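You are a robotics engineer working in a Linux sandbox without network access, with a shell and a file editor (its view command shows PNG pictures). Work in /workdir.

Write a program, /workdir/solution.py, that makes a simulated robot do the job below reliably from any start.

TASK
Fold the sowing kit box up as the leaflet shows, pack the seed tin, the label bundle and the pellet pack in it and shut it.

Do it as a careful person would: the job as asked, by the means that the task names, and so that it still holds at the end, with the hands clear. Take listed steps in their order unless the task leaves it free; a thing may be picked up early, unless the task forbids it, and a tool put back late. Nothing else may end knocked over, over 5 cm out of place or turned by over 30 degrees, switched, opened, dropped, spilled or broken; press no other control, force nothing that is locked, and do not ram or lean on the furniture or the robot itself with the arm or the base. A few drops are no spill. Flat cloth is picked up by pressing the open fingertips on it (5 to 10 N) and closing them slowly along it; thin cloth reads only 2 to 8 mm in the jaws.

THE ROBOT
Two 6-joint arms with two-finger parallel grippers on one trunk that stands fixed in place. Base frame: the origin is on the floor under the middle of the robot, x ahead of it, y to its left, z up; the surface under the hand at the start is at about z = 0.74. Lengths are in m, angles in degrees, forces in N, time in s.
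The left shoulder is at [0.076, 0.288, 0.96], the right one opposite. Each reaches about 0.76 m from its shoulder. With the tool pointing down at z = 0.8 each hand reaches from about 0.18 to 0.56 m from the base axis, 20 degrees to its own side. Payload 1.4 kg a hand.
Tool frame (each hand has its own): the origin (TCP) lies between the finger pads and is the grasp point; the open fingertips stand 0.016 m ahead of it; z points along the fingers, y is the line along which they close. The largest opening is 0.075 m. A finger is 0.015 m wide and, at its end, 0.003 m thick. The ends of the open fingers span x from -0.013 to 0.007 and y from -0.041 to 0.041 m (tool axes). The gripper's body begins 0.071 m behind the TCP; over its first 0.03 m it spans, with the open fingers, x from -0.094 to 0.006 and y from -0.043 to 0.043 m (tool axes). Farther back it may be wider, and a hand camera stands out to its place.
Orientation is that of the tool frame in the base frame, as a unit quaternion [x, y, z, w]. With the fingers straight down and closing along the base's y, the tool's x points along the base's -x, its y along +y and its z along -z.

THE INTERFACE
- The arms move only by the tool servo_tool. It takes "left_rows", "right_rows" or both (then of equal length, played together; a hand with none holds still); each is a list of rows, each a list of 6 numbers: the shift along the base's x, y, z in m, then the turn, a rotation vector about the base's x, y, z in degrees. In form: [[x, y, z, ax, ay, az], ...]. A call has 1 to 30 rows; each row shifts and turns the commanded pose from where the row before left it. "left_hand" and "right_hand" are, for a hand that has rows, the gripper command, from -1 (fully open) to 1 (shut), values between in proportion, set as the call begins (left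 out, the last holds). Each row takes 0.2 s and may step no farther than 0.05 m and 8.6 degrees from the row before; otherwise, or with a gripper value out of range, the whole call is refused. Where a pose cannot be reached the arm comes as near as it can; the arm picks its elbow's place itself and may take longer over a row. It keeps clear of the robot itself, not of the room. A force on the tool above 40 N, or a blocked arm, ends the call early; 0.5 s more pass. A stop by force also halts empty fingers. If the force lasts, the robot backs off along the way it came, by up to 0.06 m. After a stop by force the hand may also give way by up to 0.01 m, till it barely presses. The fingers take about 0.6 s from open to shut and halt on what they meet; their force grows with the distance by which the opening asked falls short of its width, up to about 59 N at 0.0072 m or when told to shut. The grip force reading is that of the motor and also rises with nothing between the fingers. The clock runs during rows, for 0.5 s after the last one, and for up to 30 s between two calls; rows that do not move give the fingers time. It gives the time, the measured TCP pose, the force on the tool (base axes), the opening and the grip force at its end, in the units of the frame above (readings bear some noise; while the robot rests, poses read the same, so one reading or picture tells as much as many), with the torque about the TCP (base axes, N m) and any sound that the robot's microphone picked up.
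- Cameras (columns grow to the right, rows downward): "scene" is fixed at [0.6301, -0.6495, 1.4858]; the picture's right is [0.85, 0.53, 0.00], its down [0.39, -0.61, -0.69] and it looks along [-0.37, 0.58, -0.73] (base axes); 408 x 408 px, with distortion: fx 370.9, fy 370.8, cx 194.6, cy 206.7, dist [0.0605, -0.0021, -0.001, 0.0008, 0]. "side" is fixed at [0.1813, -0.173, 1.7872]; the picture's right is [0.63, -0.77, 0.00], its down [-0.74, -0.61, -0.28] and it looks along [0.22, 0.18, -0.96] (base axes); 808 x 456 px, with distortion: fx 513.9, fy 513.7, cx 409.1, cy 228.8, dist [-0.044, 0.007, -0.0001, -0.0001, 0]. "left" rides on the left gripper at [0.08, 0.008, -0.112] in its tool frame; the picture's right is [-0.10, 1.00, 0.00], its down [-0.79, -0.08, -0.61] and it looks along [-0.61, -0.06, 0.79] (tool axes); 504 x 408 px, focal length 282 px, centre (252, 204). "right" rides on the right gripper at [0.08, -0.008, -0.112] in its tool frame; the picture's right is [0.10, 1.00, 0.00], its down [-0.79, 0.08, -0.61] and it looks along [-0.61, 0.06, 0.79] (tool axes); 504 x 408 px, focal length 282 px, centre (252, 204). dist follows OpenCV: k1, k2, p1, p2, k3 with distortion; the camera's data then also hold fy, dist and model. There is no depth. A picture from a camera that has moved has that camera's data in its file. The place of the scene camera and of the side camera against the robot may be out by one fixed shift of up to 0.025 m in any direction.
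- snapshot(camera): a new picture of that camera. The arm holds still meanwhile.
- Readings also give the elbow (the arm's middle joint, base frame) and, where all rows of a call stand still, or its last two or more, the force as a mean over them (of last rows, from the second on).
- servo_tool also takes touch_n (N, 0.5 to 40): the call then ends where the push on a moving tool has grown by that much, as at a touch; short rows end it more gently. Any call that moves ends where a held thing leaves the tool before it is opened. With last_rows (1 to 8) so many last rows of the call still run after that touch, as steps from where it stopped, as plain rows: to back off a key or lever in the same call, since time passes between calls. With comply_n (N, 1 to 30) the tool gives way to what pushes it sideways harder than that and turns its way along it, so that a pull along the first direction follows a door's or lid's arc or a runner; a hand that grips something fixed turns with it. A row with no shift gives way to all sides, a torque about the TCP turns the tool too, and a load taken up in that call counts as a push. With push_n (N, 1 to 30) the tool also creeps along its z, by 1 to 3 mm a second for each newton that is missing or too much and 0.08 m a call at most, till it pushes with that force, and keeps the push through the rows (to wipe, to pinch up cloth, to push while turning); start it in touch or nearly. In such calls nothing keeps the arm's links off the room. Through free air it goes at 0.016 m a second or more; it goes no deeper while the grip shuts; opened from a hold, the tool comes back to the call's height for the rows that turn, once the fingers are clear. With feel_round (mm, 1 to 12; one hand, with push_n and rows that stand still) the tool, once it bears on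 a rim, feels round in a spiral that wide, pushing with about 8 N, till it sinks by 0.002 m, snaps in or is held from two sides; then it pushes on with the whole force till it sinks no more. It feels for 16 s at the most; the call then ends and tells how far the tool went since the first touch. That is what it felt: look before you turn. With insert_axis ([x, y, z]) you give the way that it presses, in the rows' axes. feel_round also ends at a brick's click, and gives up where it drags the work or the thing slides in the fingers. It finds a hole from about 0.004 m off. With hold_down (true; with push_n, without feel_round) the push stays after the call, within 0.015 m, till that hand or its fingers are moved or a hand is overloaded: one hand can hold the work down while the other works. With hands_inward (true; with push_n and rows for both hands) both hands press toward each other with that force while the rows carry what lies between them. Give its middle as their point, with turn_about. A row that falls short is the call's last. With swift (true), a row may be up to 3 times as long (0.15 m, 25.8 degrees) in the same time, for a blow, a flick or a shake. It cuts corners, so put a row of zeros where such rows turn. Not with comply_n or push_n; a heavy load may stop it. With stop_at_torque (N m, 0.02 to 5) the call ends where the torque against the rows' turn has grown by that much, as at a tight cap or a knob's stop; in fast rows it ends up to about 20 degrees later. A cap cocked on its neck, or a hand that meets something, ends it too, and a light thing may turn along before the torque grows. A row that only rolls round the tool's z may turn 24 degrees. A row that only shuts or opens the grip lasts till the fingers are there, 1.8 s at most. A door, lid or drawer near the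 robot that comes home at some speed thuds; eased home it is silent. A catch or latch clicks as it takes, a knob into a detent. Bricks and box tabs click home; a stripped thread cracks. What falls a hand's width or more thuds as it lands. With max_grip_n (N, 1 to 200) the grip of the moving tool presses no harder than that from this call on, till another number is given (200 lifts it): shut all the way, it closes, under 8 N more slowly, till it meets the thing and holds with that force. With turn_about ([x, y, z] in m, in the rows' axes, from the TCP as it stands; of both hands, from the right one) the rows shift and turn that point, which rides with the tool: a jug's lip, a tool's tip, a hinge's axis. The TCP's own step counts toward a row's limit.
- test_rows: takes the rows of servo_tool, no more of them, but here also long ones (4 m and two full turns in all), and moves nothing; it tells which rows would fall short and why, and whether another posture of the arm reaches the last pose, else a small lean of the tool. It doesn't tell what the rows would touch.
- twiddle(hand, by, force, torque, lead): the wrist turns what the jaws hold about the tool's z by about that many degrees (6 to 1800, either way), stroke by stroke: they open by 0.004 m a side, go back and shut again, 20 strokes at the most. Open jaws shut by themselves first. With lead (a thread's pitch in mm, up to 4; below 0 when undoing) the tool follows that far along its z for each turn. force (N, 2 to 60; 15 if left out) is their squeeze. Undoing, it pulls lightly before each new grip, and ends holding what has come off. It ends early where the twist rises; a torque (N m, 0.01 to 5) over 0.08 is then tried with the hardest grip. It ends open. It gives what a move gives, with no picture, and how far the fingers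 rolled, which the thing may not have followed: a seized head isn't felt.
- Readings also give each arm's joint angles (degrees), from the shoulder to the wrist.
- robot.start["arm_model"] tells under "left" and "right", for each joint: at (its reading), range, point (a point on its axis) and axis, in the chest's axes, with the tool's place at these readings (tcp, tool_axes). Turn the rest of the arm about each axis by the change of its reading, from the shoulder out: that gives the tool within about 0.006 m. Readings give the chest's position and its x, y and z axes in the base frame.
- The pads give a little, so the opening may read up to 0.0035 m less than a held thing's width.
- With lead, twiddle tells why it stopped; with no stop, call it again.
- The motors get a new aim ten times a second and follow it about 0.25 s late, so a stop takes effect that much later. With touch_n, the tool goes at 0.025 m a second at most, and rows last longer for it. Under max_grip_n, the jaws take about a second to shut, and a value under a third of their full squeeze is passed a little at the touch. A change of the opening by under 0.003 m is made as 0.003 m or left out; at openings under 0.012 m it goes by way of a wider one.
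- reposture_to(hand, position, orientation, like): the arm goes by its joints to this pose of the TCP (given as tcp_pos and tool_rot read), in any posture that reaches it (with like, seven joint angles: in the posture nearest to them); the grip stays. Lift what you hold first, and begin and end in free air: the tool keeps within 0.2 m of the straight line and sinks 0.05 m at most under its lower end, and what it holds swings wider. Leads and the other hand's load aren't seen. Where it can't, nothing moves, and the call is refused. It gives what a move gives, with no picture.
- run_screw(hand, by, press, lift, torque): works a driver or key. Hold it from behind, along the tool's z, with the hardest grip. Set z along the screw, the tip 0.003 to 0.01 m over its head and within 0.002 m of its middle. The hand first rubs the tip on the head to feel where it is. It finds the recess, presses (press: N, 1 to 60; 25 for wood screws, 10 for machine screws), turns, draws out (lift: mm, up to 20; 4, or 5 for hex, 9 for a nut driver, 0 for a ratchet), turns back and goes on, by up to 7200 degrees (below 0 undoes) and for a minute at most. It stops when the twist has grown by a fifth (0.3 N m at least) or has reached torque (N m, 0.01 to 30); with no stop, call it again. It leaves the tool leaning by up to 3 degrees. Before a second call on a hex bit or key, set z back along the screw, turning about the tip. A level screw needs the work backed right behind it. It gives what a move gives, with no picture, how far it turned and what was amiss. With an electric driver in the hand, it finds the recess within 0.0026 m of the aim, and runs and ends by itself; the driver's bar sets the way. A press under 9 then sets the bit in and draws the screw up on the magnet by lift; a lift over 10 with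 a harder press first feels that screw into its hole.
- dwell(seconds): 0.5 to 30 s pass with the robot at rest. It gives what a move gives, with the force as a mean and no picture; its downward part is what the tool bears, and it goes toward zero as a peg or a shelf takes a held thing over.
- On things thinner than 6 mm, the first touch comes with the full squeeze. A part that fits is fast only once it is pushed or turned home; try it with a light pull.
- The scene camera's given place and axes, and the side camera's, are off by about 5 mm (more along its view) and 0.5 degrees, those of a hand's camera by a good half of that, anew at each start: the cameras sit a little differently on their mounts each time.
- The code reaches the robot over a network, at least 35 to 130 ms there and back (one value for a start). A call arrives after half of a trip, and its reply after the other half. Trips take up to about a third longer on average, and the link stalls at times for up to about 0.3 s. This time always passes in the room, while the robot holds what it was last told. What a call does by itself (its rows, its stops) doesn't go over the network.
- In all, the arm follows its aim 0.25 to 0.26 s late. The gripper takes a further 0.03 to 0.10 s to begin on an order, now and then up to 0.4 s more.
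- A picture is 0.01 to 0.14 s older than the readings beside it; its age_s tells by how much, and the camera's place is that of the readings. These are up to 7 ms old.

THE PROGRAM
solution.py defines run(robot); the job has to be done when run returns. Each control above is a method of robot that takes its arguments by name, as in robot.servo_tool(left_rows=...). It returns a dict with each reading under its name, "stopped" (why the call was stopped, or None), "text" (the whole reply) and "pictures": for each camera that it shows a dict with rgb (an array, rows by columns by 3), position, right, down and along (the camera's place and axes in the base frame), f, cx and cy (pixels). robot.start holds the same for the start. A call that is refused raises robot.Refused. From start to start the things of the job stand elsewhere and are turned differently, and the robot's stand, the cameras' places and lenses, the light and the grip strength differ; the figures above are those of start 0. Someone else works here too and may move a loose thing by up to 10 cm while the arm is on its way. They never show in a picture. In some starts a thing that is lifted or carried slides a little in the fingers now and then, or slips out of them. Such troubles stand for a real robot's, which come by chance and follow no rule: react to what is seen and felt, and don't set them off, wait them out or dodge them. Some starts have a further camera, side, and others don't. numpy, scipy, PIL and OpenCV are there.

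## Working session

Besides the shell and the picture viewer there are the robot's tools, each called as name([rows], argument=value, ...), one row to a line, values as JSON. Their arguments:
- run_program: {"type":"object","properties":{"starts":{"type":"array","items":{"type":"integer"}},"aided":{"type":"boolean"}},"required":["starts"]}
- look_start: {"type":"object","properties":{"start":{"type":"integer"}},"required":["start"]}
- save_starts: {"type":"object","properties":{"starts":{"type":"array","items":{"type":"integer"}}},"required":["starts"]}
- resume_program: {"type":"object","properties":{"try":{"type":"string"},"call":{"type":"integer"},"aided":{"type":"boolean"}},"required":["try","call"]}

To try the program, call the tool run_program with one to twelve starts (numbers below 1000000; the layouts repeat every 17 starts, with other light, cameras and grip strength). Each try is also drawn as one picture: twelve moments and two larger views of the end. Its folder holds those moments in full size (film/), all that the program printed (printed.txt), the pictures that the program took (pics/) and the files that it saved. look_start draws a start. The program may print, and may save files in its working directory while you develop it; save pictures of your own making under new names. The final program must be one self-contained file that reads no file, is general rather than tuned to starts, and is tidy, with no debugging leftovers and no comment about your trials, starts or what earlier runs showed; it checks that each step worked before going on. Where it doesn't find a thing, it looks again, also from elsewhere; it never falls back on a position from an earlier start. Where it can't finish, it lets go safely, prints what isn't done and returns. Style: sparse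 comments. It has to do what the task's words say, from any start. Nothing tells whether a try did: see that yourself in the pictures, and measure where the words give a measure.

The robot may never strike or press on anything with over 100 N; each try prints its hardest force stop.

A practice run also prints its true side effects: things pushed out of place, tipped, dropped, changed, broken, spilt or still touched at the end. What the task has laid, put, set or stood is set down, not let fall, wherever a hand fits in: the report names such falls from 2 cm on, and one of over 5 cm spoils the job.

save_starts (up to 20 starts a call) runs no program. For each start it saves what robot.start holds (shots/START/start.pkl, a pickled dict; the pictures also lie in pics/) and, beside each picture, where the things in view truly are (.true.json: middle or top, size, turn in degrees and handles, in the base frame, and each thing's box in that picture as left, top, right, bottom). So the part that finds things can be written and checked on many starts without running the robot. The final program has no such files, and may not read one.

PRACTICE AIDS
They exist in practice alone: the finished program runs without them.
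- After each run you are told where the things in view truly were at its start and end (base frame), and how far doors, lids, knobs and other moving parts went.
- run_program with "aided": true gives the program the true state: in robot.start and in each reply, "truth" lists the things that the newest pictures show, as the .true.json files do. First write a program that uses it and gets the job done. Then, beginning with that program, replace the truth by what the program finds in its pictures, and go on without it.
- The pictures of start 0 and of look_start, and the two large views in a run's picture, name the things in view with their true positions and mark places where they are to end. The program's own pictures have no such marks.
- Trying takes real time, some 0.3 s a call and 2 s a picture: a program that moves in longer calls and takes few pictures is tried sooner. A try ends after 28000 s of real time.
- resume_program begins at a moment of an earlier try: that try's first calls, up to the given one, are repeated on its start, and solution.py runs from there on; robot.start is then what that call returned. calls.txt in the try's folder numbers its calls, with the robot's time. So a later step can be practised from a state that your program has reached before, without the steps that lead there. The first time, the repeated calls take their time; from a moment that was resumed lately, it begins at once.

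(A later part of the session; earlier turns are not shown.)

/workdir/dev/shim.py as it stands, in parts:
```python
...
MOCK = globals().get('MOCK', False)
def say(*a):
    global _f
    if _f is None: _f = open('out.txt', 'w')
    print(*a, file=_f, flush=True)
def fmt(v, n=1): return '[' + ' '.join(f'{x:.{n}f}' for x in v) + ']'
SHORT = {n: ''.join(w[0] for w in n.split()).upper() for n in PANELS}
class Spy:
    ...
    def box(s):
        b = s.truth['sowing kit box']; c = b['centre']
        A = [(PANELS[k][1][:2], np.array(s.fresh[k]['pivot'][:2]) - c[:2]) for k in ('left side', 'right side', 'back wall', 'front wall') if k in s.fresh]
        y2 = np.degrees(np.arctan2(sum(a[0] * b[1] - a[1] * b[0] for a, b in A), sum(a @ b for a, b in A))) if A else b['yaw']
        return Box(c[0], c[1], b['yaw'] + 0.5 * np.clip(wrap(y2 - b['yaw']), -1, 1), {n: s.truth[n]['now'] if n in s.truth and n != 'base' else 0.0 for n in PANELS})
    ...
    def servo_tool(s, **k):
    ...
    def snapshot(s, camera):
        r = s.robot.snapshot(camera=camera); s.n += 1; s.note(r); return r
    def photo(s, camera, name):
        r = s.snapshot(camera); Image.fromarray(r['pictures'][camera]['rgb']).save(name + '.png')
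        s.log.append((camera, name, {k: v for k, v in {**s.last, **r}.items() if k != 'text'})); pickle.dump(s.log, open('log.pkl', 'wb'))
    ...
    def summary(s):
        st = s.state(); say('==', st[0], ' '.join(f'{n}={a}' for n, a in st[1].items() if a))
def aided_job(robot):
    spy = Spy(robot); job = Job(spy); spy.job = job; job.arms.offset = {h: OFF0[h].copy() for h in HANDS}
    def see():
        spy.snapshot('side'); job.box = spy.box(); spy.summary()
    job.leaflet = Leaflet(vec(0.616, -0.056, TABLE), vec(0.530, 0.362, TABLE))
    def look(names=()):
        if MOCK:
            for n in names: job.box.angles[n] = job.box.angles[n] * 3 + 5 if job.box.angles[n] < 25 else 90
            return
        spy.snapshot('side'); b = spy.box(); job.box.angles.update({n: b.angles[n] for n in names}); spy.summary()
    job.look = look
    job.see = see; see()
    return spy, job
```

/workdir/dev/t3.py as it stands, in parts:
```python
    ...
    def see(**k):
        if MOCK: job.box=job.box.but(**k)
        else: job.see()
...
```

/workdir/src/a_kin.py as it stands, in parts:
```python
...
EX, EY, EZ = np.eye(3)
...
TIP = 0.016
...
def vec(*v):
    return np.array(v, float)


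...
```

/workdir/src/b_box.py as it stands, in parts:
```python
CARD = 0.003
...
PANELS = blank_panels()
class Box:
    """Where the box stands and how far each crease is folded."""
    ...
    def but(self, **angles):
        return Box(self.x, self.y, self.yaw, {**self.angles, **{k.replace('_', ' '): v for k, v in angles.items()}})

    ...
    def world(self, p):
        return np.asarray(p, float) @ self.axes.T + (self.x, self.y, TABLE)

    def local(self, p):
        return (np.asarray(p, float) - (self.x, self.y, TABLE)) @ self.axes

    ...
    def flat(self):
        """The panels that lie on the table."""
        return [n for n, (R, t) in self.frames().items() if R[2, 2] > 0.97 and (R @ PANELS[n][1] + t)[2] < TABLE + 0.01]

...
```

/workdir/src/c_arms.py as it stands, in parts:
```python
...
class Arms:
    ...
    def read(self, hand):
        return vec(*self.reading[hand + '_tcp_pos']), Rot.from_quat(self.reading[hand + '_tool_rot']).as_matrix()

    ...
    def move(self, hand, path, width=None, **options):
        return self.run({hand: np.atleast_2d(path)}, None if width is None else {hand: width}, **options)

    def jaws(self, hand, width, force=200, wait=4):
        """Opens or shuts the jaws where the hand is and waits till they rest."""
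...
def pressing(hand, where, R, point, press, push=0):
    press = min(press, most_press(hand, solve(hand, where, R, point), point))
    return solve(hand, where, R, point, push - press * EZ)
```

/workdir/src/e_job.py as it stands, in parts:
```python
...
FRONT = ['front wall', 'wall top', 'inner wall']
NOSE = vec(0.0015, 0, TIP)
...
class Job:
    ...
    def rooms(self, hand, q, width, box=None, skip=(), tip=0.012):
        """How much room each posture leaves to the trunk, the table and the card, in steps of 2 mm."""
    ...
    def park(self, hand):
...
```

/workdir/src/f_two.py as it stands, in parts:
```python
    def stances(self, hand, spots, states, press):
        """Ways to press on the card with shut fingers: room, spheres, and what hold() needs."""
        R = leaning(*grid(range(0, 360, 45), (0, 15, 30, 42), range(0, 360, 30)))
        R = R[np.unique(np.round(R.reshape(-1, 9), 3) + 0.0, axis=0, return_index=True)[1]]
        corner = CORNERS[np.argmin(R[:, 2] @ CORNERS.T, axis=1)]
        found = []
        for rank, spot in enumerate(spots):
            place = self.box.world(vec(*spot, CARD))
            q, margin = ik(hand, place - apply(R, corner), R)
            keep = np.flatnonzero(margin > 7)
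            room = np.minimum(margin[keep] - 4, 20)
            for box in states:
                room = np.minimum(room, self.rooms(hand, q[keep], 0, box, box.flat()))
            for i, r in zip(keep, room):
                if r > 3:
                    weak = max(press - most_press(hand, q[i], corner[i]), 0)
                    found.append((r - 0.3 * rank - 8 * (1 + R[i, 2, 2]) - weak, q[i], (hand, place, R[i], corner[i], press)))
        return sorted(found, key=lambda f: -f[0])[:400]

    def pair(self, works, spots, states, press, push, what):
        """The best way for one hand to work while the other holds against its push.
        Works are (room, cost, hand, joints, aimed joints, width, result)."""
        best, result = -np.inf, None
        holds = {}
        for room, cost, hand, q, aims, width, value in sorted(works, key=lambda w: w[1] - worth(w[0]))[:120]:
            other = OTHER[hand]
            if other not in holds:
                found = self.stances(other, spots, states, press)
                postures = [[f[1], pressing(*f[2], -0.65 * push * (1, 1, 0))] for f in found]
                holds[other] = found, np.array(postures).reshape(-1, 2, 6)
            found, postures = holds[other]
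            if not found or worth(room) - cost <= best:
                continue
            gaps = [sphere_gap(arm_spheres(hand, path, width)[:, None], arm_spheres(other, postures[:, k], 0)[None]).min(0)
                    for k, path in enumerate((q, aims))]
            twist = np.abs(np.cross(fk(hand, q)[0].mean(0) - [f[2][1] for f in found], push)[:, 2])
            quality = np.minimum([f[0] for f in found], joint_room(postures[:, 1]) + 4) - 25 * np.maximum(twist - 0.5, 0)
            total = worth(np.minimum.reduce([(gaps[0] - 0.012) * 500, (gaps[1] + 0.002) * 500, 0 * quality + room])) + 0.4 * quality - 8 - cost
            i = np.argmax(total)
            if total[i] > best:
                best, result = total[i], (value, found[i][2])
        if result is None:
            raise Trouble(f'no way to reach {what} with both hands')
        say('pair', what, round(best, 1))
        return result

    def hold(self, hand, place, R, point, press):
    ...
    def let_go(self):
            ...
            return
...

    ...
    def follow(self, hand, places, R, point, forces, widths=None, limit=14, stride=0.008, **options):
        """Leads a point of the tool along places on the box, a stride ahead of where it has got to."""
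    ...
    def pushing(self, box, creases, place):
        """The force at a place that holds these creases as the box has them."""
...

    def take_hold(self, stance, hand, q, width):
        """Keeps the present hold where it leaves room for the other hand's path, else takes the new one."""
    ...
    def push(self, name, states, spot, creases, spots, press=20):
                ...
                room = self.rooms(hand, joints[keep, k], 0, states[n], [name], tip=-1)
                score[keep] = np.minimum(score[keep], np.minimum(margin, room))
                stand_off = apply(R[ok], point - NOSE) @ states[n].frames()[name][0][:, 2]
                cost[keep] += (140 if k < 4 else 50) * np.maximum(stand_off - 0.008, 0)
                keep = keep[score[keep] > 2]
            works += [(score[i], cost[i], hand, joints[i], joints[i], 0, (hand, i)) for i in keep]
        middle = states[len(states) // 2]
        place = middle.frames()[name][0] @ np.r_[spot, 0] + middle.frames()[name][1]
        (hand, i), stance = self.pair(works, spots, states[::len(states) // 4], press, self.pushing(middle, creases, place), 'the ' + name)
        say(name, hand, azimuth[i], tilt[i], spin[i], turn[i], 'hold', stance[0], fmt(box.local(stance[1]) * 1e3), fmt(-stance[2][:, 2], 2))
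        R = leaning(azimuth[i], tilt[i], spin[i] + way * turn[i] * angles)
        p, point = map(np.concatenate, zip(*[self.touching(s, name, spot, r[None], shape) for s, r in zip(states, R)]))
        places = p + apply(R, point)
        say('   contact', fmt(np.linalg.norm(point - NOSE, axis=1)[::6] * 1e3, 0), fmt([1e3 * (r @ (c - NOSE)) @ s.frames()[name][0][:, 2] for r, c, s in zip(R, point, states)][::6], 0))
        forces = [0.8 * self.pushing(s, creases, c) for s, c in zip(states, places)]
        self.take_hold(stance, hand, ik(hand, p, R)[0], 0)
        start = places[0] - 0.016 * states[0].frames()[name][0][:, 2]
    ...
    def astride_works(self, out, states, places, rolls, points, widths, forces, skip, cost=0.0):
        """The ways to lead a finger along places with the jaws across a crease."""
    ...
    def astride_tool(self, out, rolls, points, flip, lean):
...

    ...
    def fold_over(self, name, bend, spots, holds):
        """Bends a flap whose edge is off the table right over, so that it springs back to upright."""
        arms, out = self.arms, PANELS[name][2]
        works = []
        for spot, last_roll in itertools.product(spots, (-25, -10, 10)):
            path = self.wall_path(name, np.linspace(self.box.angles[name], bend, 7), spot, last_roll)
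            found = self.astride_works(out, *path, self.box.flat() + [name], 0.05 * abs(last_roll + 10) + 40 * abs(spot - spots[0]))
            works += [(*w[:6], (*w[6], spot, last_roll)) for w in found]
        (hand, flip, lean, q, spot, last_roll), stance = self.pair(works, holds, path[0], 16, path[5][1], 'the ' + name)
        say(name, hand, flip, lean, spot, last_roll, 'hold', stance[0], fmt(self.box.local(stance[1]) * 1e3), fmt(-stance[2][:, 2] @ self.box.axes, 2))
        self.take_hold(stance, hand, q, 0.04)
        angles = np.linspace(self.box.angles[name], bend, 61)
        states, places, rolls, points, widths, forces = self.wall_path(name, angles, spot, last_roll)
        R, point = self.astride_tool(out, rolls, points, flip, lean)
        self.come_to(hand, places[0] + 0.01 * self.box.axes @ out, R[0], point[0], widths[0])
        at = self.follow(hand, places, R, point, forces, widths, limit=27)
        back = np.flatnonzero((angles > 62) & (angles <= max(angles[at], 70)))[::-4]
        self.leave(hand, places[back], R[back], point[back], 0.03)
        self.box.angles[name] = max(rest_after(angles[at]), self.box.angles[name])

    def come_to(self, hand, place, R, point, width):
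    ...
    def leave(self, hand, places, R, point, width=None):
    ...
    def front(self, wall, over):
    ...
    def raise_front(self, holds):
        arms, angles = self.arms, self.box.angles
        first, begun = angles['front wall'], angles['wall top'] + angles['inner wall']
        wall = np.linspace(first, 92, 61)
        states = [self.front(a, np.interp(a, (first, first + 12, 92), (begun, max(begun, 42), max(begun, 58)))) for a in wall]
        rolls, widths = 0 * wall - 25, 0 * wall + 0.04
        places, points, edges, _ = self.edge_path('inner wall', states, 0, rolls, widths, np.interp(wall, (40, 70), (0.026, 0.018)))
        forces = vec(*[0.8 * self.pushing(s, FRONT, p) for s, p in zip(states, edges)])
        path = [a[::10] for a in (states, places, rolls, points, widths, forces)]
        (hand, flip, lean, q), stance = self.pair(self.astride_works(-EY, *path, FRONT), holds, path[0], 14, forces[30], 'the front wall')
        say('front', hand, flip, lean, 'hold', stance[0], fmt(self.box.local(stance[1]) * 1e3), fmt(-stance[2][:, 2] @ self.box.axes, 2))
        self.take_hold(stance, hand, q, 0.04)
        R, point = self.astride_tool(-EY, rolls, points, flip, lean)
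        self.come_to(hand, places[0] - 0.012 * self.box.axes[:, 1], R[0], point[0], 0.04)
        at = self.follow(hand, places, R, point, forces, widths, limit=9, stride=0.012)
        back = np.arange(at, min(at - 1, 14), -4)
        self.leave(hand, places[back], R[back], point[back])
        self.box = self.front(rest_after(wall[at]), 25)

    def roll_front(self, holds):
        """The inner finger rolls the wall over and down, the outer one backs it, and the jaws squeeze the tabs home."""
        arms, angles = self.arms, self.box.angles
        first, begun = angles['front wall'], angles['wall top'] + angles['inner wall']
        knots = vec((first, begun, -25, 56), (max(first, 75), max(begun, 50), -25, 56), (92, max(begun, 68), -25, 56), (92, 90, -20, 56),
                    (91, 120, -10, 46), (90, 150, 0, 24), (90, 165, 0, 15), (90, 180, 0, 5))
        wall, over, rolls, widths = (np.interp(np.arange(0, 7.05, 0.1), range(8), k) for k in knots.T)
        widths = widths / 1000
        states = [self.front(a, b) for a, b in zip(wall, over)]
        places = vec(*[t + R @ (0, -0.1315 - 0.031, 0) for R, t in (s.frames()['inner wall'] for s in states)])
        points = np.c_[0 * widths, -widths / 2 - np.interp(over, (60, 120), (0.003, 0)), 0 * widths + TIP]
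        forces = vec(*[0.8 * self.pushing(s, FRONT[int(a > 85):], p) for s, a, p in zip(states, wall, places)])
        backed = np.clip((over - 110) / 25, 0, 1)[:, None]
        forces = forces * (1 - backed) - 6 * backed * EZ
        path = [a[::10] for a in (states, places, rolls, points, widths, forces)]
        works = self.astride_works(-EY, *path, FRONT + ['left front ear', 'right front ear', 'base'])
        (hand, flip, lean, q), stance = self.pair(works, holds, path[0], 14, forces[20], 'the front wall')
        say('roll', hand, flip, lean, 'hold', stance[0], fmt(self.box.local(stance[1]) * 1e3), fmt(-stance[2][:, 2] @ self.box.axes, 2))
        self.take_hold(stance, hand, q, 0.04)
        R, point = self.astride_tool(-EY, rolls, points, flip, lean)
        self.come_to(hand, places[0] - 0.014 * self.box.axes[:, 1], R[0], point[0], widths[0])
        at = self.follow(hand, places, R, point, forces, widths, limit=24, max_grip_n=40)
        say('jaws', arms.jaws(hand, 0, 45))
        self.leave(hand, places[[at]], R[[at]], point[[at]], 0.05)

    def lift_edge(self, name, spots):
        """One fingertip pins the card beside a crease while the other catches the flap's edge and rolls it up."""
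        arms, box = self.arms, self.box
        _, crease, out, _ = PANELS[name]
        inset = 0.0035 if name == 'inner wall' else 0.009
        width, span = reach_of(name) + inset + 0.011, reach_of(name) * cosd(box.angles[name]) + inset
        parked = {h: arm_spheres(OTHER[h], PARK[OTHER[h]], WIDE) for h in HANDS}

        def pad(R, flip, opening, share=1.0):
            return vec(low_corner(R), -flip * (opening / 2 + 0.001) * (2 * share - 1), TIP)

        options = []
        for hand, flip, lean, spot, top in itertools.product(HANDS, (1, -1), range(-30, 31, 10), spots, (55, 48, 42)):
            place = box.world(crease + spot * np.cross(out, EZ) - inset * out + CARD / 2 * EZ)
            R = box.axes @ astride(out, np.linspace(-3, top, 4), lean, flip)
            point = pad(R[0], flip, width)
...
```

```bash
cd /workdir; ./oe | sed -E 's/[LR]\[[^]]*\] w0 f\[[^]]*\] ?//' | cut -c1-190 > /tmp/l; sed '/STAGE raise/,$d' /tmp/l | grep -v "^#"; sed -n '/STAGE raise/,$p' /tmp/l | grep -v '^#[0-9]* *$' | sed -E 's/slid \[[^]]*\] //'
```

```text
== box 399 89 15.9 LS=86 LBE=-28 RS=89 RBE=-18
STAGE lift
lift inner wall right -1 -20 48 [-20.0 -128.0 3.0]
  shut 44.0 expected 49.8
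== box 399 86 15.9 WT=1 IW=19 LS=85 LFE=-28 LBE=-28 RS=88 RFE=-17 RBE=-18
pair the left front ear 13.7
left front ear right 225.0 15.0 300.0 0.0 hold left [-0.0 60.0 3.0] [0.00 0.26 0.97]
   contact [47 43 36 36 32 12 7 32 36] [30 16 9 10 8 6 5 8 13]
== box 399 86 15.9 WT=1 IW=19 LS=80 LFE=74 LBE=-28 RS=88 RFE=-17 RBE=-18
pair the right front ear 8.9
right front ear right 225.0 30.0 30.0 0.45 hold left [-0.0 100.0 3.0] [-0.00 -0.00 1.00]
   contact [47 47 47 47 43 31 7 5 6] [28 30 30 25 16 6 4 3 3]
== box 398 86 15.8 WT=1 IW=19 LS=80 LFE=74 LBE=-28 RS=78 RFE=79 RBE=-17
pair the left back ear 3.3
left back ear left 45.0 15.0 240.0 0.0 hold right [0.0 -100.0 3.0] [-0.00 -0.50 0.87]
   contact [47 47 47 47 43 43 43 43 38] [26 32 32 27 23 26 24 18 15]
== box 398 86 15.8 WT=1 IW=19 LS=83 LFE=74 LBE=83 RS=78 RFE=79 RBE=-17
pair the right back ear 10.8
right back ear left 135.0 30.0 30.0 0.0 hold right [-0.0 -100.0 3.0] [-0.00 -0.26 0.97]
   contact [46 43 40 39 23 7 6 14 36] [28 21 16 12 6 4 3 4 8]
== box 398 86 15.8 WT=1 IW=19 LS=83 LFE=74 LBE=83 RS=77 RFE=79 RBE=81
pair the left side 17.7
left side right 225.0 15.0 120.0 0.0 hold left [0.0 150.0 3.0] [-0.00 -0.00 1.00]
   contact [20 15 12] [8 6 4]
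== box 398 86 15.8 WT=1 IW=19 LS=86 LFE=74 LBE=83 RS=77 RFE=79 RBE=81
pair the right side 14.0
right side left 90.0 15.0 300.0 0.0 hold right [-0.0 -100.0 3.0] [-0.00 -0.26 0.97]
   contact [24 21 20] [14 10 8]
== box 398 86 15.8 WT=1 IW=19 LS=86 LFE=74 LBE=83 RS=89 RFE=79 RBE=81
STAGE raise
pair the front wall 11.5
front right -1 0 hold left [0.0 40.0 3.0] [-0.33 0.58 0.74]
#157  box 398 86 15.9
#163 R[-2 -164 73] w40 f[-4 0 0]
#164 R[0 -163 15] w40 f[-1 0 -1]
#165 R[0 -150 14] w40 f[0 1 0] IW=20 | err 0 0 [0 -1 -2] ff [0 1 0.1] felt [-0.2 0.8 -0.2]
#166 R[-1 -147 17] w40 f[0 3 0] WT=2 IW=24 | err 4 3 [0 7 3] ff [0 1.5 0.0] felt [-0.2 2 0.2]
#167 R[-1 -139 27] w40 f[-3 3 1] FW=4 WT=6 IW=31 | err 6 5 [0 3 2] ff [0 1.7 -0.1] felt [-0.1 2.6 0.4]
#168 R[-2 -129 34] w40 f[-3 2 0] FW=8 WT=8 IW=37 | err 8 8 [1 0 2] ff [0 1.8 -0.2] felt [0.2 2.7 0.8]
#169 R[-2 -120 45] w40 f[2 3 1] FW=15 WT=10 IW=39 | err 13 13 [1 -1 2] ff [0 1.4 0.2] felt [0.1 2.2 1.8]
#170 R[-2 -114 56] w40 f[-1 3 2] FW=25 IW=37 LS=85 RS=88 | err 19 18 [1 1 1] ff [0 1.3 0.5] felt [-0.3 2 2.6]
#171 R[-2 -106 65] w40 f[2 2 1] FW=35 WT=9 IW=35 LS=83 LFE=76 RS=86 RFE=80 | err 24 24 [1 0 -1] ff [0 1.5 0.5] felt [-0.4 2 2.2]
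#172 R[-2 -94 76] w40 f[2 1 1] FW=49 WT=7 IW=32 LS=80 LFE=79 RS=84 RFE=82 | err 30 31 [1 -2 -3] ff [0 1.6 0.3] felt [-0.2 2 1.3]
#173 R[-2 -77 83] w40 f[3 3 1] FW=62 IW=31 LS=78 LFE=82 RS=83 RFE=84 | err 37 39 [1 -4 -2] ff [0 1.8 0.1] felt [-0.4 1.5 1.0]
#174 R[0 -59 90] w40 f[3 3 0] FW=76 WT=6 IW=30 LFE=86 RFE=87 | err 45 47 [0 -4 -4] ff [0 1.9 -0.2] felt [-0.3 1.5 -0.1]
#175 R[0 -40 89] w40 f[5 3 -1] FW=89 LFE=89 RFE=89 | err 53 55 [0 -5 -4] ff [0 2 -0.6] felt [-0.1 1.3 -1.2]
#176 R[0 -31 83] w40 f[3 3 -2] FW=91 WT=12 IW=41 LFE=92 RFE=94 | err 60 59 [0 0 -3] ff [0 2 -1.0] felt [0.4 1.6 -2.5]
#177 R[0 -29 82] w40 f[-1 2 -3] IW=43 | err 60 60 [0 -1 -2] ff [0 2 -1.0] felt [0.4 1.6 -2.8]
#178 R[-2 -115 103] w40 f[-2 0 1] FW=47 WT=1 IW=21 LFE=76 RFE=80
== box 398 86 15.9 FW=47 WT=1 IW=21 LS=78 LFE=76 LBE=83 RS=83 RFE=80 RBE=81
STAGE roll
pair the front wall 11.4
roll right -1 -10 hold left [0.0 40.0 3.0] [0.18 0.64 0.74]
#180 R[4 -166 116] w56 f[-2 0 0]
#181 R[5 -166 60] w56 f[0 1 -1]
#182 R[3 -151 58] w56 f[0 -1 0] FW=49 WT=2 LFE=77 RFE=81 | err 0 0 [2 -3 1] ff [0 1 -0.8] felt [-0.1 0.3 -0.3]
#183 R[2 -144 59] w56 f[0 1 0] FW=53 IW=22 LS=77 LFE=78 RS=82 RFE=82 | err 2 2 [3 1 4] ff [0 1.2 -0.9] felt [-0.1 -0.3 0.7]
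#184 R[3 -133 64] w56 f[0 0 1] FW=62 LFE=81 RFE=84 | err 4 4 [2 0 3] ff [0 1.3 -1.0] felt [-0.1 -0.4 1.2]
#185 R[4 -122 69] w56 f[0 1 1] FW=69 LFE=84 RFE=85 | err 6 6 [1 0 1] ff [0 1.4 -1.1] felt [0.2 0 1.0]
#186 R[4 -112 70] w56 f[2 1 1] FW=76 LFE=86 RFE=87 | err 8 8 [2 1 0] ff [0 1.5 -1.3] felt [0.4 0.7 0.7]
#187 R[5 -100 71] w56 f[1 1 -1] FW=83 WT=3 IW=23 LFE=88 RFE=88 | err 10 10 [0 0 -2] ff [0 1.6 -1.6] felt [0.4 1.1 -0.1]
#188 R[6 -91 70] w56 f[1 1 -1] FW=88 WT=4 IW=25 LFE=89 RFE=89 | err 13 13 [-1 0 -4] ff [0 1.7 -1.9] felt [0.4 1.5 -1.2]
#189 R[6 -84 65] w56 f[3 2 -4] FW=91 WT=7 IW=32 LFE=91 RFE=91 | err 16 15 [-1 2 -2] ff [0 0.9 -2.9] felt [0.5 1.5 -2.9]
#190 R[6 -80 61] w56 f[1 1 -4] WT=10 IW=40 LFE=92 | err 18 17 [-2 3 -1] ff [0 0.4 -3.4] felt [0.7 1.6 -4.0]
#191 R[6 -75 56] w56 f[1 2 -4] WT=14 IW=47 LFE=93 RFE=96 | err 20 19 [-2 3 0] ff [0 -0.2 -3.7] felt [0.4 1.6 -4.5]
#192 R[6 -76 55] w56 f[2 2 -7] IW=51 | err 24 21 [-2 6 -2] ff [0 -1.3 -4.4] felt [0.6 1.8 -6.4]
#193 R[6 -74 52] w56 f[1 2 -6] WT=13 IW=62 RFE=95 | err 28 25 [-1 6 -3] ff [0 -1.9 -4.5] felt [0.8 2.3 -8.0]
#194 R[6 -74 47] w56 f[2 3 -6] WT=11 IW=76 LS=78 LFE=92 RFE=94 | err 31 29 [-1 6 -2] ff [0 -2.4 -4.4] felt [0.8 2.7 -8.8]
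#195 R[6 -71 46] w51 f[1 2 -8] WT=12 IW=84 LS=79 | err 35 33 [-2 4 -4] ff [0 -3.2 -4.1] felt [0.9 2.8 -10.1]
#196 R[6 -70 45] w48 f[1 3 -9] IW=91 LS=80 RS=81 RFE=93 | err 38 35 [-2 3 -6] ff [0 -3.1 -4.2] felt [0.9 3.3 -11.9]
#197 R[7 -62 39] w45 f[2 3 -10] IW=99 LS=81 LFE=91 RS=82 RFE=92 | err 40 37 [-3 -5 -3] ff [0 -2.4 -4.6] felt [0.8 3.1 -12.1]
#198 R[7 -54 32] w42 f[0 1 -10] IW=105 LS=82 RFE=91 | err 42 40 [-3 -12 2] ff [0 -1.6 -5.0] felt [0.1 1.5 -10.5]
#199 R[7 -56 31] w37 f[-1 1 -12] FW=90 WT=14 IW=111 LS=83 LFE=90 RS=83 RFE=90 | err 45 43 [-1 -9 1] ff [0 0 -6.0] felt [-0.2 1.7 -10.8]
#200 R[7 -59 29] w30 f[1 2 -9] WT=20 IW=115 LS=84 RS=84 | err 48 46 [-2 -6 0] ff [0 0 -6.0] felt [-0.4 1.1 -10.7]
#201 R[7 -63 28] w24 f[0 2 -10] WT=27 IW=117 LS=85 RS=85 | err 52 49 [-2 -3 -2] ff [0 0 -6.0] felt [-0.2 0.6 -11.4]
#202 R[7 -66 27] w17 f[3 2 -12] WT=35 IW=122 LS=86 RS=86 | err 58 54 [-2 -1 -4] ff [0 0 -6.0] felt [0 0.7 -12.5]
#203 R[7 -69 26] w9 f[-2 0 -14] FW=91 WT=50 IW=126 LS=87 RS=87 | err 64 62 [-1 1 -4] ff [0 0 -6.0] felt [-0.2 1 -13.6]
#204 R[7 -70 24] w8 f[-1 1 -13] WT=57 IW=122 LS=88 RS=88 | err 70 67 [-1 -1 -5] ff [0 0 -6.0] felt [-0.2 1.2 -14.7]
#205 R[7 -70 24] w8 f[0 1 -15] WT=58 | err 70 67 [-2 -1 -4] ff [0 0 -6.0] felt [-0.2 1.6 -15.7]
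#206 R[7 -70 24] w8 f[-2 -2 -17] | err 70 68 [-1 -1 -4] ff [0 0 -6.0] felt [-0.3 1.7 -16.6]
#207 R[7 -70 23] w8 f[3 2 -18] IW=121 | err 70 68 [-2 -1 -4] ff [0 0 -6.0] felt [-0.2 2 -17.6]
#208 R[7 -71 23] w8 f[2 2 -19] | err 70 69 [-2 0 -4] ff [0 0 -6.0] felt [-0.2 2.1 -18.5]
#209 R[7 -71 23] w8 f[1 0 -18]
#210 R[7 -71 23] w8 f[1 0 -19]
jaws 0.0081
#211 R[1 -71 70] w50 f[1 1 1] FW=52 WT=32 IW=71 LS=86 LFE=84 RFE=86 box 398 87 15.9
== box 398 87 15.9 FW=52 WT=32 IW=71 LS=86 LFE=84 LBE=83 RS=88 RFE=86 RBE=81
#213 FW=51 box 395 88 15.8
#215 R[-158 -444 243] w50 f[-1 0 0]  box 395 88 15.9
== box 395 88 15.9 FW=51 WT=32 IW=71 LS=86 LFE=84 LBE=83 RS=88 RFE=86 RBE=81
```

```bash
cd /workdir; python - <<'E'
s=open('src/f_two.py').read()
a=s.index("    def roll_front("); b=s.index("    def lift_edge(")
s=s[:a]+'''    def roll_front(self, holds):
        """The inner finger rolls the wall over and down, the outer one backs it, and the other hand presses the tabs home."""
        arms, angles = self.arms, self.box.angles
        first, begun = angles['front wall'], angles['wall top'] + angles['inner wall']
        knots = vec((first, begun, -25, 56, 22), (max(first, 75), begun, -25, 56, 22), (92, max(begun, 50), -25, 52, 20),
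                    (92, max(begun, 90), -20, 46, 20), (91, max(begun, 120), -10, 38, 22), (90, 150, 0, 22, 25), (90, 165, 0, 15, 27), (90, 180, 0, 9, 28))
        wall, over, rolls, widths, radii = (np.interp(np.arange(0, 7.05, 0.1), range(8), k) for k in knots.T)
        widths = widths / 1000
        states = [self.front(a, b) for a, b in zip(wall, over)]
        frames = [s.frames()['inner wall'] for s in states]
        points = np.c_[0 * widths, -widths / 2 - np.interp(over, (60, 120), (0.003, 0)), 0 * widths + TIP]
        backed = np.clip((over - 110) / 25, 0, 1)[:, None]
        paths, works = {}, []
        for spot in (0.035, -0.035):
            places = vec(*[t + R @ (spot, -0.1315 - r / 1000, 0) for (R, t), r in zip(frames, radii)])
            forces = vec(*[0.8 * self.pushing(s, FRONT[int(a > 85):], p) for s, a, p in zip(states, wall, places)])
            forces = forces * (1 - backed) - 8 * backed * EZ
            paths[spot] = places, forces
            path = [a[::10] for a in (states, places, rolls, points, widths, forces)]
            for room, cost, hand, q, aims, width, value in self.astride_works(-EY, *path, FRONT + ['left front ear', 'right front ear', 'base']):
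                last = (room, cost, hand, q[-1:], aims[-1:], 0.01, None)
                try:
                    top = self.pair([last], [(-1.3 * spot, -0.0725, 0.052)], states[-1:], 26, np.zeros(3), 'the wall top')
                    works.append((room, cost + 0.5 * (20 - top[2]), hand, q, aims, width, (*value, spot, top[1])))
                except Trouble:
                    pass
        (hand, flip, lean, q, spot, top), stance, _ = self.pair(works, holds, states[::10], 14, forces[20], 'the front wall')
        places, forces = paths[spot]
        say('roll', hand, flip, lean, spot, 'hold', stance[0], fmt(self.box.local(stance[1]) * 1e3), fmt(-stance[2][:, 2] @ self.box.axes, 2), 'top', fmt(-top[2][:, 2] @ self.box.axes, 2), fmt(top[2][:, 0] @ self.box.axes, 2))
        self.take_hold(stance, hand, q, 0.04)
        R, point = self.astride_tool(-EY, rolls, points, flip, lean)
        self.come_to(hand, places[0] - 0.014 * frames[0][0][:, 2], R[0], point[0], widths[0])
        at = self.follow(hand, places, R, point, forces, widths, limit=18, max_grip_n=30)
        say('jaws', arms.jaws(hand, 0.0085, 30))
        self.let_go()
        other, place, axes, corner, press = top
        place = place + (arms.point(hand, NOSE) - place) @ self.box.axes[:, 1] * self.box.axes[:, 1]
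        self.hold(other, place, axes, corner, 8)
        for f in (14, 20, 26):
            arms.move(other, pressing(other, self.holder[1], axes, corner, f), step=0.012)
        arms.jaws(hand, 0.0115)
        self.leave(hand, places[[at]], R[[at]], point[[at]], 0.04)
        self.let_go()

'''+s[b:]
s=s.replace("best, result = total[i], (value, found[i][2])","best, result = total[i], (value, found[i][2], total[i])")
s=s.replace("(hand, i), stance = self.pair(","(hand, i), stance, _ = self.pair(").replace("last_roll), stance = self.pair(","last_roll), stance, _ = self.pair(").replace("lean, q), stance = self.pair(","lean, q), stance, _ = self.pair(")
s=s.replace("place = self.box.world(vec(*spot, CARD))","place = self.box.world(vec(*spot, CARD)[:3])")
s=s.replace("self.rooms(hand, q[keep], 0, box, box.flat()))","self.rooms(hand, q[keep], 0, box, box.flat() + FRONT * (len(spot) > 2)))")
s=s.replace("        say('pair', what, round(best, 1))\n","")
open('src/f_two.py','w').write(s)
E
cat > dev/t4.py <<'E'
def run(robot):
    spy,job=aided_job(robot)
    if MOCK: job.box=Box(.395,.088,15.9).but(left_side=86,right_side=88,left_front_ear=84,left_back_ear=83,right_front_ear=86,right_back_ear=81,front_wall=51,wall_top=32,inner_wall=71)
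    spots=[(0,0.04),(0.03,0.04),(-0.03,0.04),(0,0.1)]
    job.roll_front(spots)
    job.park('left');job.park('right');job.see()
E
time ./mk dev/t4.py; grep -v "^#\|^      " /tmp/dry/out.txt
```

```text
dry ok, calls 30
== box 406 93 16.3 
roll right -1 -30 -0.035 hold left [0.0 100.0 3.0] [-0.13 0.23 0.97] top [0.18 0.64 0.74] [-0.96 0.27 0.00]
jaws 0.0085
== box 406 93 16.3 
real	0m4.575s
user	0m4.258s
sys	0m0.264s
```

resume_program(try="runs/037_start0", call=326, aided=true)

```text
start 0: the program ran to its end; ended at 592 s after 37 calls; force stops 0; side effects: none; picture: runs/038_start0/film.png
truly, at the start (base frame, m): sowing kit box middle [0.406, 0.093, 0.741], turned 16.0 degrees; seed tin middle [0.613, -0.158, 0.75], turned 118.0 degrees; sowing kit box inside top [0.406, 0.094, 0.743], turned 16.0 degrees; label bundle middle [0.431, -0.2, 0.749], turned -17.0 degrees; pellet pack middle [0.342, -0.332, 0.75], turned -178.0 degrees; sowing kit box left side middle [0.305, 0.063, 0.741], turned to -0.0 degrees (shut 90.0, open 0.0); sowing kit box left back ear middle [0.277, 0.159, 0.741], turned to 0.0 degrees (shut 90.0, open 0.0); sowing kit box left front ear middle [0.334, -0.036, 0.741], turned to -0.0 degrees (shut 90.0, open 0.0); sowing kit box back wall middle [0.378, 0.189, 0.741], turned to -0.0 degrees (shut 90.0, open 0.0); sowing kit box front wall middle [0.435, -0.004, 0.741], turned to -0.0 degrees (shut 90.0, open 0.0); sowing kit box wall top middle [0.442, -0.03, 0.741], turned to -0.0 degrees (shut 90.0, open 0.0); sowing kit box inner wall middle [0.45, -0.056, 0.741], turned to 0.0 degrees (shut 90.0, open 0.0); sowing kit box right side middle [0.508, 0.122, 0.741], turned to -0.0 degrees (shut 90.0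, open 0.0); sowing kit box left lid wing middle [0.258, 0.257, 0.741], turned to 0.0 degrees (shut 90.0, open 0.0); sowing kit box lid middle [0.351, 0.281, 0.741], turned to 0.0 degrees (shut 90.0, open 0.0); sowing kit box right back ear middle [0.479, 0.218, 0.741], turned to 0.0 degrees (shut 90.0, open 0.0)
truly, at the end (base frame, m): sowing kit box middle [0.394, 0.088, 0.741], turned 16.0 degrees; seed tin middle [0.613, -0.158, 0.75], turned 118.0 degrees; sowing kit box inside top [0.393, 0.09, 0.743], turned 16.0 degrees; label bundle middle [0.431, -0.2, 0.749], turned -17.0 degrees; pellet pack middle [0.342, -0.332, 0.75], turned -178.0 degrees; sowing kit box lid flap middle [0.317, 0.365, 0.742], turned to 0.1 degrees (shut 90.0, open 0.0); sowing kit box right lid wing middle [0.432, 0.306, 0.742], turned to 0.1 degrees (shut 90.0, open 0.0); sowing kit box lid middle [0.341, 0.277, 0.741], turned to -0.0 degrees (shut 90.0, open 0.0); sowing kit box left lid wing middle [0.248, 0.255, 0.742], turned to 0.1 degrees (shut 90.0, open 0.0); sowing kit box right back ear middle [0.426, 0.178, 0.766], turned to 80.8 degrees (shut 90.0, open 0.0); sowing kit box back wall middle [0.367, 0.185, 0.741], turned to 0.0 degrees (shut 90.0, open 0.0); sowing kit box left back ear middle [0.319, 0.147, 0.767], turned to 82.5 degrees (shut 90.0, open 0.0); sowing kit box right side middle [0.472, 0.11, 0.766], turned to 89.3 degrees (shut 90.0, open 0.0); sowing kit box left side middle [0.314, 0.066, 0.766], turned to 86.3 degrees (shut 90.0, open 0.0); leaflet middle [0.672, 0.172, 0.873], turned -79.0 degrees; sowing kit box inner wall middle [0.425, -0.025, 0.779], turned to 70.7 degrees (shut 90.0, open 0.0)
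truly, parts that move: sowing kit box left side turns from 90 (shut) to 0 (open) degrees: -0 at the start, -0 to 92 on the way, 86.3 at the end; sowing kit box left back ear turns from 90 (shut) to 0 (open) degrees: 0 at the start, -28.5 to 158.3 on the way, 82.5 at the end; sowing kit box left front ear turns from 90 (shut) to 0 (open) degrees: -0 at the start, -28.5 to 144.8 on the way, 74.2 at the end; sowing kit box back wall turns from 90 (shut) to 0 (open) degrees: -0 at the start, -3.7 to 0.4 on the way, 0 at the end; sowing kit box front wall turns from 90 (shut) to 0 (open) degrees: -0 at the start, -0.2 to 91.2 on the way, 13.9 at the end; sowing kit box wall top turns from 90 (shut) to 0 (open) degrees: -0 at the start, -0.4 to 58.3 on the way, 31.6 at the end; sowing kit box inner wall turns from 90 (shut) to 0 (open) degrees: 0 at the start, 0 to 125.7 on the way, 70.7 at the end; sowing kit box right side turns from 90 (shut) to 0 (open) degrees: -0 at the start, -0 to 91.9 on the way, 89.3 at the end
```

```bash
cd /workdir; ./oe | cut -c1-190 | sed -E 's/slid \[[^]]*\] //; s/L\[[^]]*\] w0 f\[[^]]*\] R/R/'; tail -3 $(ls -d runs/* | tail -1)/calls.txt | cut -c1-200
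```

```text
== box 395 88 15.9 IW=71 LS=86 LBE=83 RS=88 RBE=81
roll right -1 -30 -0.035 hold left [-0.0 100.0 3.0] [-0.13 0.23 0.97] top [0.18 0.64 0.74] [-0.96 0.27 0.00]
#2 L[-1 96 77] w0 f[-1 1 -1]
#3 L[-2 96 15] w0 f[1 0 -1]
#4 L[-6 100 3] w0 f[0 0 -2] LBE=82
#5 L[-6 103 1] w0 f[0 1 -11]
#6 R[-31 -181 70] w56 f[-1 -1 0] FW=51 WT=32 box 395 88 15.8
#7 R[-30 -181 14] w56 f[2 2 -5]
#8 R[-32 -162 16] w56 f[-2 0 0] | err 0 1 [3 -7 -3] ff [0 1 0.2] felt [0.4 0.1 -0.4]
#9 R[-27 -159 32] w56 f[0 -1 1] | err 2 2 [-3 0 -3] ff [0 0.7 1.2] felt [-0.2 -0.8 0.2]
#10 R[-27 -151 39] w56 f[-1 0 1] | err 3 4 [-3 -3 -3] ff [0 0.8 1.7] felt [-0.8 -1.2 1.1]
#11 R[-28 -138 51] w56 f[0 -1 0] | err 5 5 [-2 -3 -4] ff [0 1.3 1.9] felt [-0.8 -1.2 0.9]
#12 R[-29 -131 54] w56 f[2 0 0] | err 6 6 [-1 -2 -2] ff [0 1.6 1.9] felt [-0.5 -0.6 0.4]
#13 R[-30 -123 56] w56 f[0 1 0] | err 7 7 [0 -3 -1] ff [0 2 1.9] felt [-0.3 -0.7 0.4]
#14 R[-31 -114 58] w56 f[0 0 1] | err 8 8 [1 -2 -1] ff [0 2.3 1.8] felt [-0.5 -1 0.6]
#15 R[-30 -106 60] w56 f[0 0 0] | err 9 9 [0 -2 -2] ff [0 2.6 1.6] felt [-0.2 -0.7 -0.2]
#16 R[-29 -98 60] w56 f[1 0 0] | err 10 11 [-1 -2 -2] ff [0 3 1.4] felt [0.3 0.1 -0.6]
#17 R[-23 -62 77] w52 f[0 -1 0] | err 16 20 [-6 -25 -23] ff [0 7.2 3.3] felt [0.2 0.5 -0.9]
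#18 R[-28 -76 53] w45 f[1 2 -4] FW=28 WT=36 IW=87 LS=87 LFE=79 RFE=81 | err 31 28 [-3 1 -3] ff [0 7.3 -1.8] felt [0.1 1.9 -5.6]
#19 R[-36 -88 32] w41 f[-1 2 -3] FW=8 WT=40 IW=99 LFE=77 RFE=79 box 394 88 15.8 | err 36 55 [5 14 16] ff [0 5.9 -4.1] felt [-1.5 0.9 -3.1]
#20 R[-36 -95 28] w22 f[2 -2 -12] FW=0 WT=39 IW=100 LS=89 LFE=72 | err 66 70 [7 24 -2] ff [0 0 -8.0] felt [1.1 -1.7 -12.4]
#21 R[-36 -95 28] w20 f[-1 -5 -8] IW=101
#22 R[-36 -94 28] w20 f[1 -6 -9] IW=102 LFE=73
jaws 0.0204
#23 L[-6 103 74] w0 f[1 0 0] FW=4 WT=38 IW=104 BW=-4 LS=88 LFE=76 box 394 88 15.8 tilt5
#24 L[42 -91 127] w0 f[0 1 1] FW=5 WT=36 IW=108 LS=89 LFE=77 box 394 87 15.8 tilt5
#25 L[43 -93 66] w0 f[0 1 0] IW=110 LFE=78
#26 L[40 -87 48] w0 f[-1 1 -2] IW=111 RS=89 box 394 87 15.9 tilt5
#27 L[40 -85 45] w0 f[0 2 -6] WT=37 IW=112 LS=90 LFE=79 RS=91 RFE=80
#28 L[40 -84 43] w0 f[0 1 -12]  box 394 87 16.0 tilt5
#29 L[40 -84 43] w0 f[1 2 -11] WT=38 IW=113 LFE=80
#30 L[40 -84 43] w0 f[1 2 -12]
#31 R[-35 -89 27] w13 f[0 -2 -8] IW=114
#32 R[-35 -89 27] w13 f[-1 -3 -8]  box 394 87 16.1 tilt5
#33 R[-30 -74 79] w40 f[0 1 0] FW=6 WT=32 IW=71 BW=-1 LS=86 LFE=74 box 394 88 15.8
#34 L[38 -82 121] w0 f[1 0 1] FW=14 BW=0 RS=89 RFE=79
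#35 L[54 290 245] w0 f[-1 1 0]
#36 R[-156 -444 243] w40 f[0 1 0]  box 394 88 15.9
== box 394 88 15.9 FW=14 WT=32 IW=71 LS=86 LFE=74 LBE=82 RS=89 RFE=79 RBE=81
361 587.9 s servo_tool
362 591.6 s servo_tool
363 591.7 s snapshot
```

```bash
cd /workdir; python - <<'E'
s=open('dev/shim.py').read()
s=s.replace("def aided_job(robot):\n    spy = Spy(robot);","def aided_job(robot, **known):\n    spy = Spy(robot)\n    for n in PANELS:\n        k = SHORT[n]\n        if k in known and n not in spy.truth: spy.truth[n] = {'now': known[k]}\n    spy = spy;")
s=s.replace("        spy.snapshot('side'); job.box = spy.box(); spy.summary()","        spy.snapshot('side'); job.box = spy.box(); spy.summary()")
s=s.replace("SHORT = {n: ''.join(w[0] for w in n.split()).upper() for n in PANELS}","SHORT = {n: ''.join(w[0] for w in n.split()).upper() for n in PANELS}")
open('dev/shim.py','w').write(s)
E
sed -i 's/aided_job(robot)/aided_job(robot,FW=51,WT=32,LFE=84,RFE=86)/' dev/t4.py; ./mk dev/t4.py; sed -n 2,12p runs/038_start0/out.txt >/dev/null
```

```text
dry ok, calls 30
```

resume_program(try="runs/037_start0", call=326, aided=true)

```text
start 0: the program ran to its end; ended at 589 s after 31 calls; force stops 0; side effects: none; picture: runs/039_start0/film.png
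truly, at the start (base frame, m): sowing kit box middle [0.406, 0.093, 0.741], turned 16.0 degrees; seed tin middle [0.613, -0.158, 0.75], turned 118.0 degrees; sowing kit box inside top [0.406, 0.094, 0.743], turned 16.0 degrees; label bundle middle [0.431, -0.2, 0.749], turned -17.0 degrees; pellet pack middle [0.342, -0.332, 0.75], turned -178.0 degrees; sowing kit box left side middle [0.305, 0.063, 0.741], turned to -0.0 degrees (shut 90.0, open 0.0); sowing kit box left back ear middle [0.277, 0.159, 0.741], turned to 0.0 degrees (shut 90.0, open 0.0); sowing kit box left front ear middle [0.334, -0.036, 0.741], turned to -0.0 degrees (shut 90.0, open 0.0); sowing kit box back wall middle [0.378, 0.189, 0.741], turned to -0.0 degrees (shut 90.0, open 0.0); sowing kit box front wall middle [0.435, -0.004, 0.741], turned to -0.0 degrees (shut 90.0, open 0.0); sowing kit box wall top middle [0.442, -0.03, 0.741], turned to -0.0 degrees (shut 90.0, open 0.0); sowing kit box inner wall middle [0.45, -0.056, 0.741], turned to 0.0 degrees (shut 90.0, open 0.0); sowing kit box right side middle [0.508, 0.122, 0.741], turned to -0.0 degrees (shut 90.0, open 0.0); sowing kit box left lid wing middle [0.258, 0.257, 0.741], turned to 0.0 degrees (shut 90.0, open 0.0); sowing kit box lid middle [0.351, 0.281, 0.741], turned to 0.0 degrees (shut 90.0, open 0.0); sowing kit box right back ear middle [0.479, 0.218, 0.741], turned to 0.0 degrees (shut 90.0, open 0.0)
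truly, at the end (base frame, m): sowing kit box middle [0.394, 0.085, 0.741], turned 16.0 degrees; seed tin middle [0.613, -0.158, 0.75], turned 118.0 degrees; sowing kit box inside top [0.393, 0.087, 0.743], turned 16.0 degrees; label bundle middle [0.431, -0.2, 0.749], turned -17.0 degrees; pellet pack middle [0.342, -0.332, 0.75], turned -178.0 degrees; sowing kit box lid flap middle [0.313, 0.361, 0.742], turned to 0.1 degrees (shut 90.0, open 0.0); sowing kit box right lid wing middle [0.429, 0.303, 0.742], turned to 0.1 degrees (shut 90.0, open 0.0); sowing kit box lid middle [0.338, 0.273, 0.741], turned to -0.0 degrees (shut 90.0, open 0.0); sowing kit box left lid wing middle [0.246, 0.249, 0.742], turned to 0.1 degrees (shut 90.0, open 0.0); sowing kit box right back ear middle [0.425, 0.175, 0.766], turned to 80.7 degrees (shut 90.0, open 0.0); sowing kit box back wall middle [0.365, 0.182, 0.741], turned to 0.0 degrees (shut 90.0, open 0.0); sowing kit box left back ear middle [0.318, 0.143, 0.767], turned to 82.5 degrees (shut 90.0, open 0.0); sowing kit box right side middle [0.473, 0.108, 0.766], turned to 88.7 degrees (shut 90.0, open 0.0); sowing kit box left side middle [0.314, 0.062, 0.766], turned to 85.7 degrees (shut 90.0, open 0.0); leaflet middle [0.672, 0.172, 0.873], turned -79.0 degrees; sowing kit box wall top middle [0.424, -0.018, 0.783], turned to 26.5 degrees (shut 90.0, open 0.0)
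truly, parts that move: sowing kit box left side turns from 90 (shut) to 0 (open) degrees: -0 at the start, -0 to 91 on the way, 85.7 at the end; sowing kit box left back ear turns from 90 (shut) to 0 (open) degrees: 0 at the start, 0 to 82.6 on the way, 82.5 at the end; sowing kit box left front ear turns from 90 (shut) to 0 (open) degrees: -0 at the start, -0 to 91.3 on the way, 84 at the end; sowing kit box back wall turns from 90 (shut) to 0 (open) degrees: -0 at the start, -0.4 to -0 on the way, 0 at the end; sowing kit box front wall turns from 90 (shut) to 0 (open) degrees: -0 at the start, -0 to 90.5 on the way, 51.6 at the end; sowing kit box wall top turns from 90 (shut) to 0 (open) degrees: -0 at the start, -0 to 45.9 on the way, 26.5 at the end; sowing kit box inner wall turns from 90 (shut) to 0 (open) degrees: 0 at the start, 0 to 127.3 on the way, 74.5 at the end; sowing kit box right side turns from 90 (shut) to 0 (open) degrees: -0 at the start, -0 to 91.5 on the way, 88.7 at the end
```

```bash
cd /workdir; ./oe | cut -c1-190 | sed -E 's/slid \[[^]]*\] //; s/L\[[^]]*\] w0 f\[[^]]*\] R/R/'
```

```text
== box 395 88 15.9 FW=51 WT=32 IW=71 LS=86 LFE=84 LBE=83 RS=88 RFE=86 RBE=81
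roll right -1 -30 -0.035 hold left [-0.0 100.0 3.0] [-0.13 0.23 0.97] top [0.18 0.64 0.74] [-0.96 0.27 0.00]
#2 L[-1 96 77] w0 f[-1 1 -1]
#3 L[-1 96 16] w0 f[1 0 -1]
#4 L[-6 100 3] w0 f[0 -1 -2] LBE=82 box 395 88 15.9
#5 L[-7 102 1] w0 f[-1 1 -12]
#6 R[-30 -120 121] w56 f[0 -1 0]  box 395 88 15.8
#7 R[-31 -120 62] w56 f[0 0 -1]
#8 R[-34 -113 47] w56 f[0 0 -1] | err 0 1 [4 -2 0] ff [0 0.6 -0.7] felt [0.5 0.5 -1.2]
#9 R[-33 -100 49] w56 f[0 0 0] FW=57 IW=72 LS=85 RS=87 | err 5 6 [2 -3 -1] ff [0 1.3 -0.5] felt [0.9 1 -1.7]
#10 R[-31 -86 49] w56 f[2 1 -1] FW=61 WT=33 IW=74 LFE=85 | err 10 13 [0 -6 -3] ff [0 2.1 -0.5] felt [1 1.1 -1.6]
#11 R[-30 -77 45] w52 f[1 1 -1] FW=66 WT=34 IW=78 LFE=90 | err 19 19 [-1 -1 -3] ff [0 2.3 -1.1] felt [1.3 1.6 -3.0]
#12 R[-31 -72 45] w38 f[2 2 -6] FW=70 IW=88 LS=90 LFE=88 RS=90 | err 40 38 [-1 1 -2] ff [0 1.1 -5.1] felt [1.6 0.4 -7.5]
#13 R[-31 -72 45] w33 f[2 1 -13] FW=76 WT=12 IW=111 LFE=91 | err 45 41 [-1 3 -6] ff [0 0 -8.0] felt [2.9 -0.2 -13.1]
#14 R[-31 -71 45] w32 f[3 0 -12] WT=13 RS=91 | err 45 41 [0 3 -6] ff [0 0 -8.0] felt [2.9 -0.2 -13.2]
#15 R[-31 -72 39] w10 f[-1 -2 -6] FW=90 WT=41 IW=127 LS=91 LFE=90 RS=92
#16 R[-31 -72 39] w10 f[-1 -1 -7]
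jaws 0.01
#17 L[-10 104 75] w0 f[2 1 0] WT=42
#18 L[41 -70 127] w0 f[0 0 0] WT=44 IW=126
#19 L[41 -71 66] w0 f[1 -1 -2]
#20 L[39 -68 55] w0 f[0 -1 -2] WT=45
#21 L[34 -52 28] w0 f[-1 -1 -2] WT=46 IW=125
#22 L[34 -51 26] w0 f[0 1 -10]
#23 L[35 -50 25] w0 f[1 0 -10]  box 395 88 15.9
#24 L[35 -50 25] w0 f[1 0 -10]
#25 R[-37 -72 27] w12 f[-1 -3 -4] RS=91 box 394 87 16.9
#26 R[-37 -72 27] w12 f[-2 -2 -4]
#27 R[-31 -65 95] w40 f[1 0 1] FW=86 WT=39 IW=107 LS=90 LFE=89 RS=90 box 394 86 16.8
#28 L[34 -47 122] w0 f[-2 0 0] FW=52 WT=26 IW=74 LS=86 LFE=84 RS=89 box 394 85 16.3
#29 L[57 294 245] w0 f[-1 0 -1]
#30 R[-159 -439 243] w40 f[2 -1 1]  box 394 85 16.2
== box 394 85 16.2 FW=52 WT=26 IW=74 LS=86 LFE=84 LBE=82 RS=89 RFE=86 RBE=81
```

```bash
cd /workdir; cat > dev/t6.py <<'E'
def run(robot):
    spy,job=aided_job(robot,FW=91,WT=58,LFE=90,RFE=90)
    Z=[[0,0,0,0,0,0]]
    for g in (25,18,14,11):
        r=spy.servo_tool(right_rows=Z*4,right_hand=1,max_grip_n=g); say('grip',g,r['right_grip_force'])
        r=spy.servo_tool(right_rows=[[0,0,-0.002,0,0,0]]*3)
    r=spy.servo_tool(right_rows=[[0,0,-0.002,0,0,0]]*5)
    spy.photo('right','a'); spy.photo('left','b')
    r=spy.servo_tool(right_rows=Z*4,right_hand=0.3,max_grip_n=200)
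    r=spy.servo_tool(right_rows=[[0,0,0.03,0,0,0]]*5)
E
./mk dev/t6.py
```

```text
row out of reach, call 14 right [ 9.  7. 78. 95.  0. -9.] -6.8
dry ok, calls 14
```

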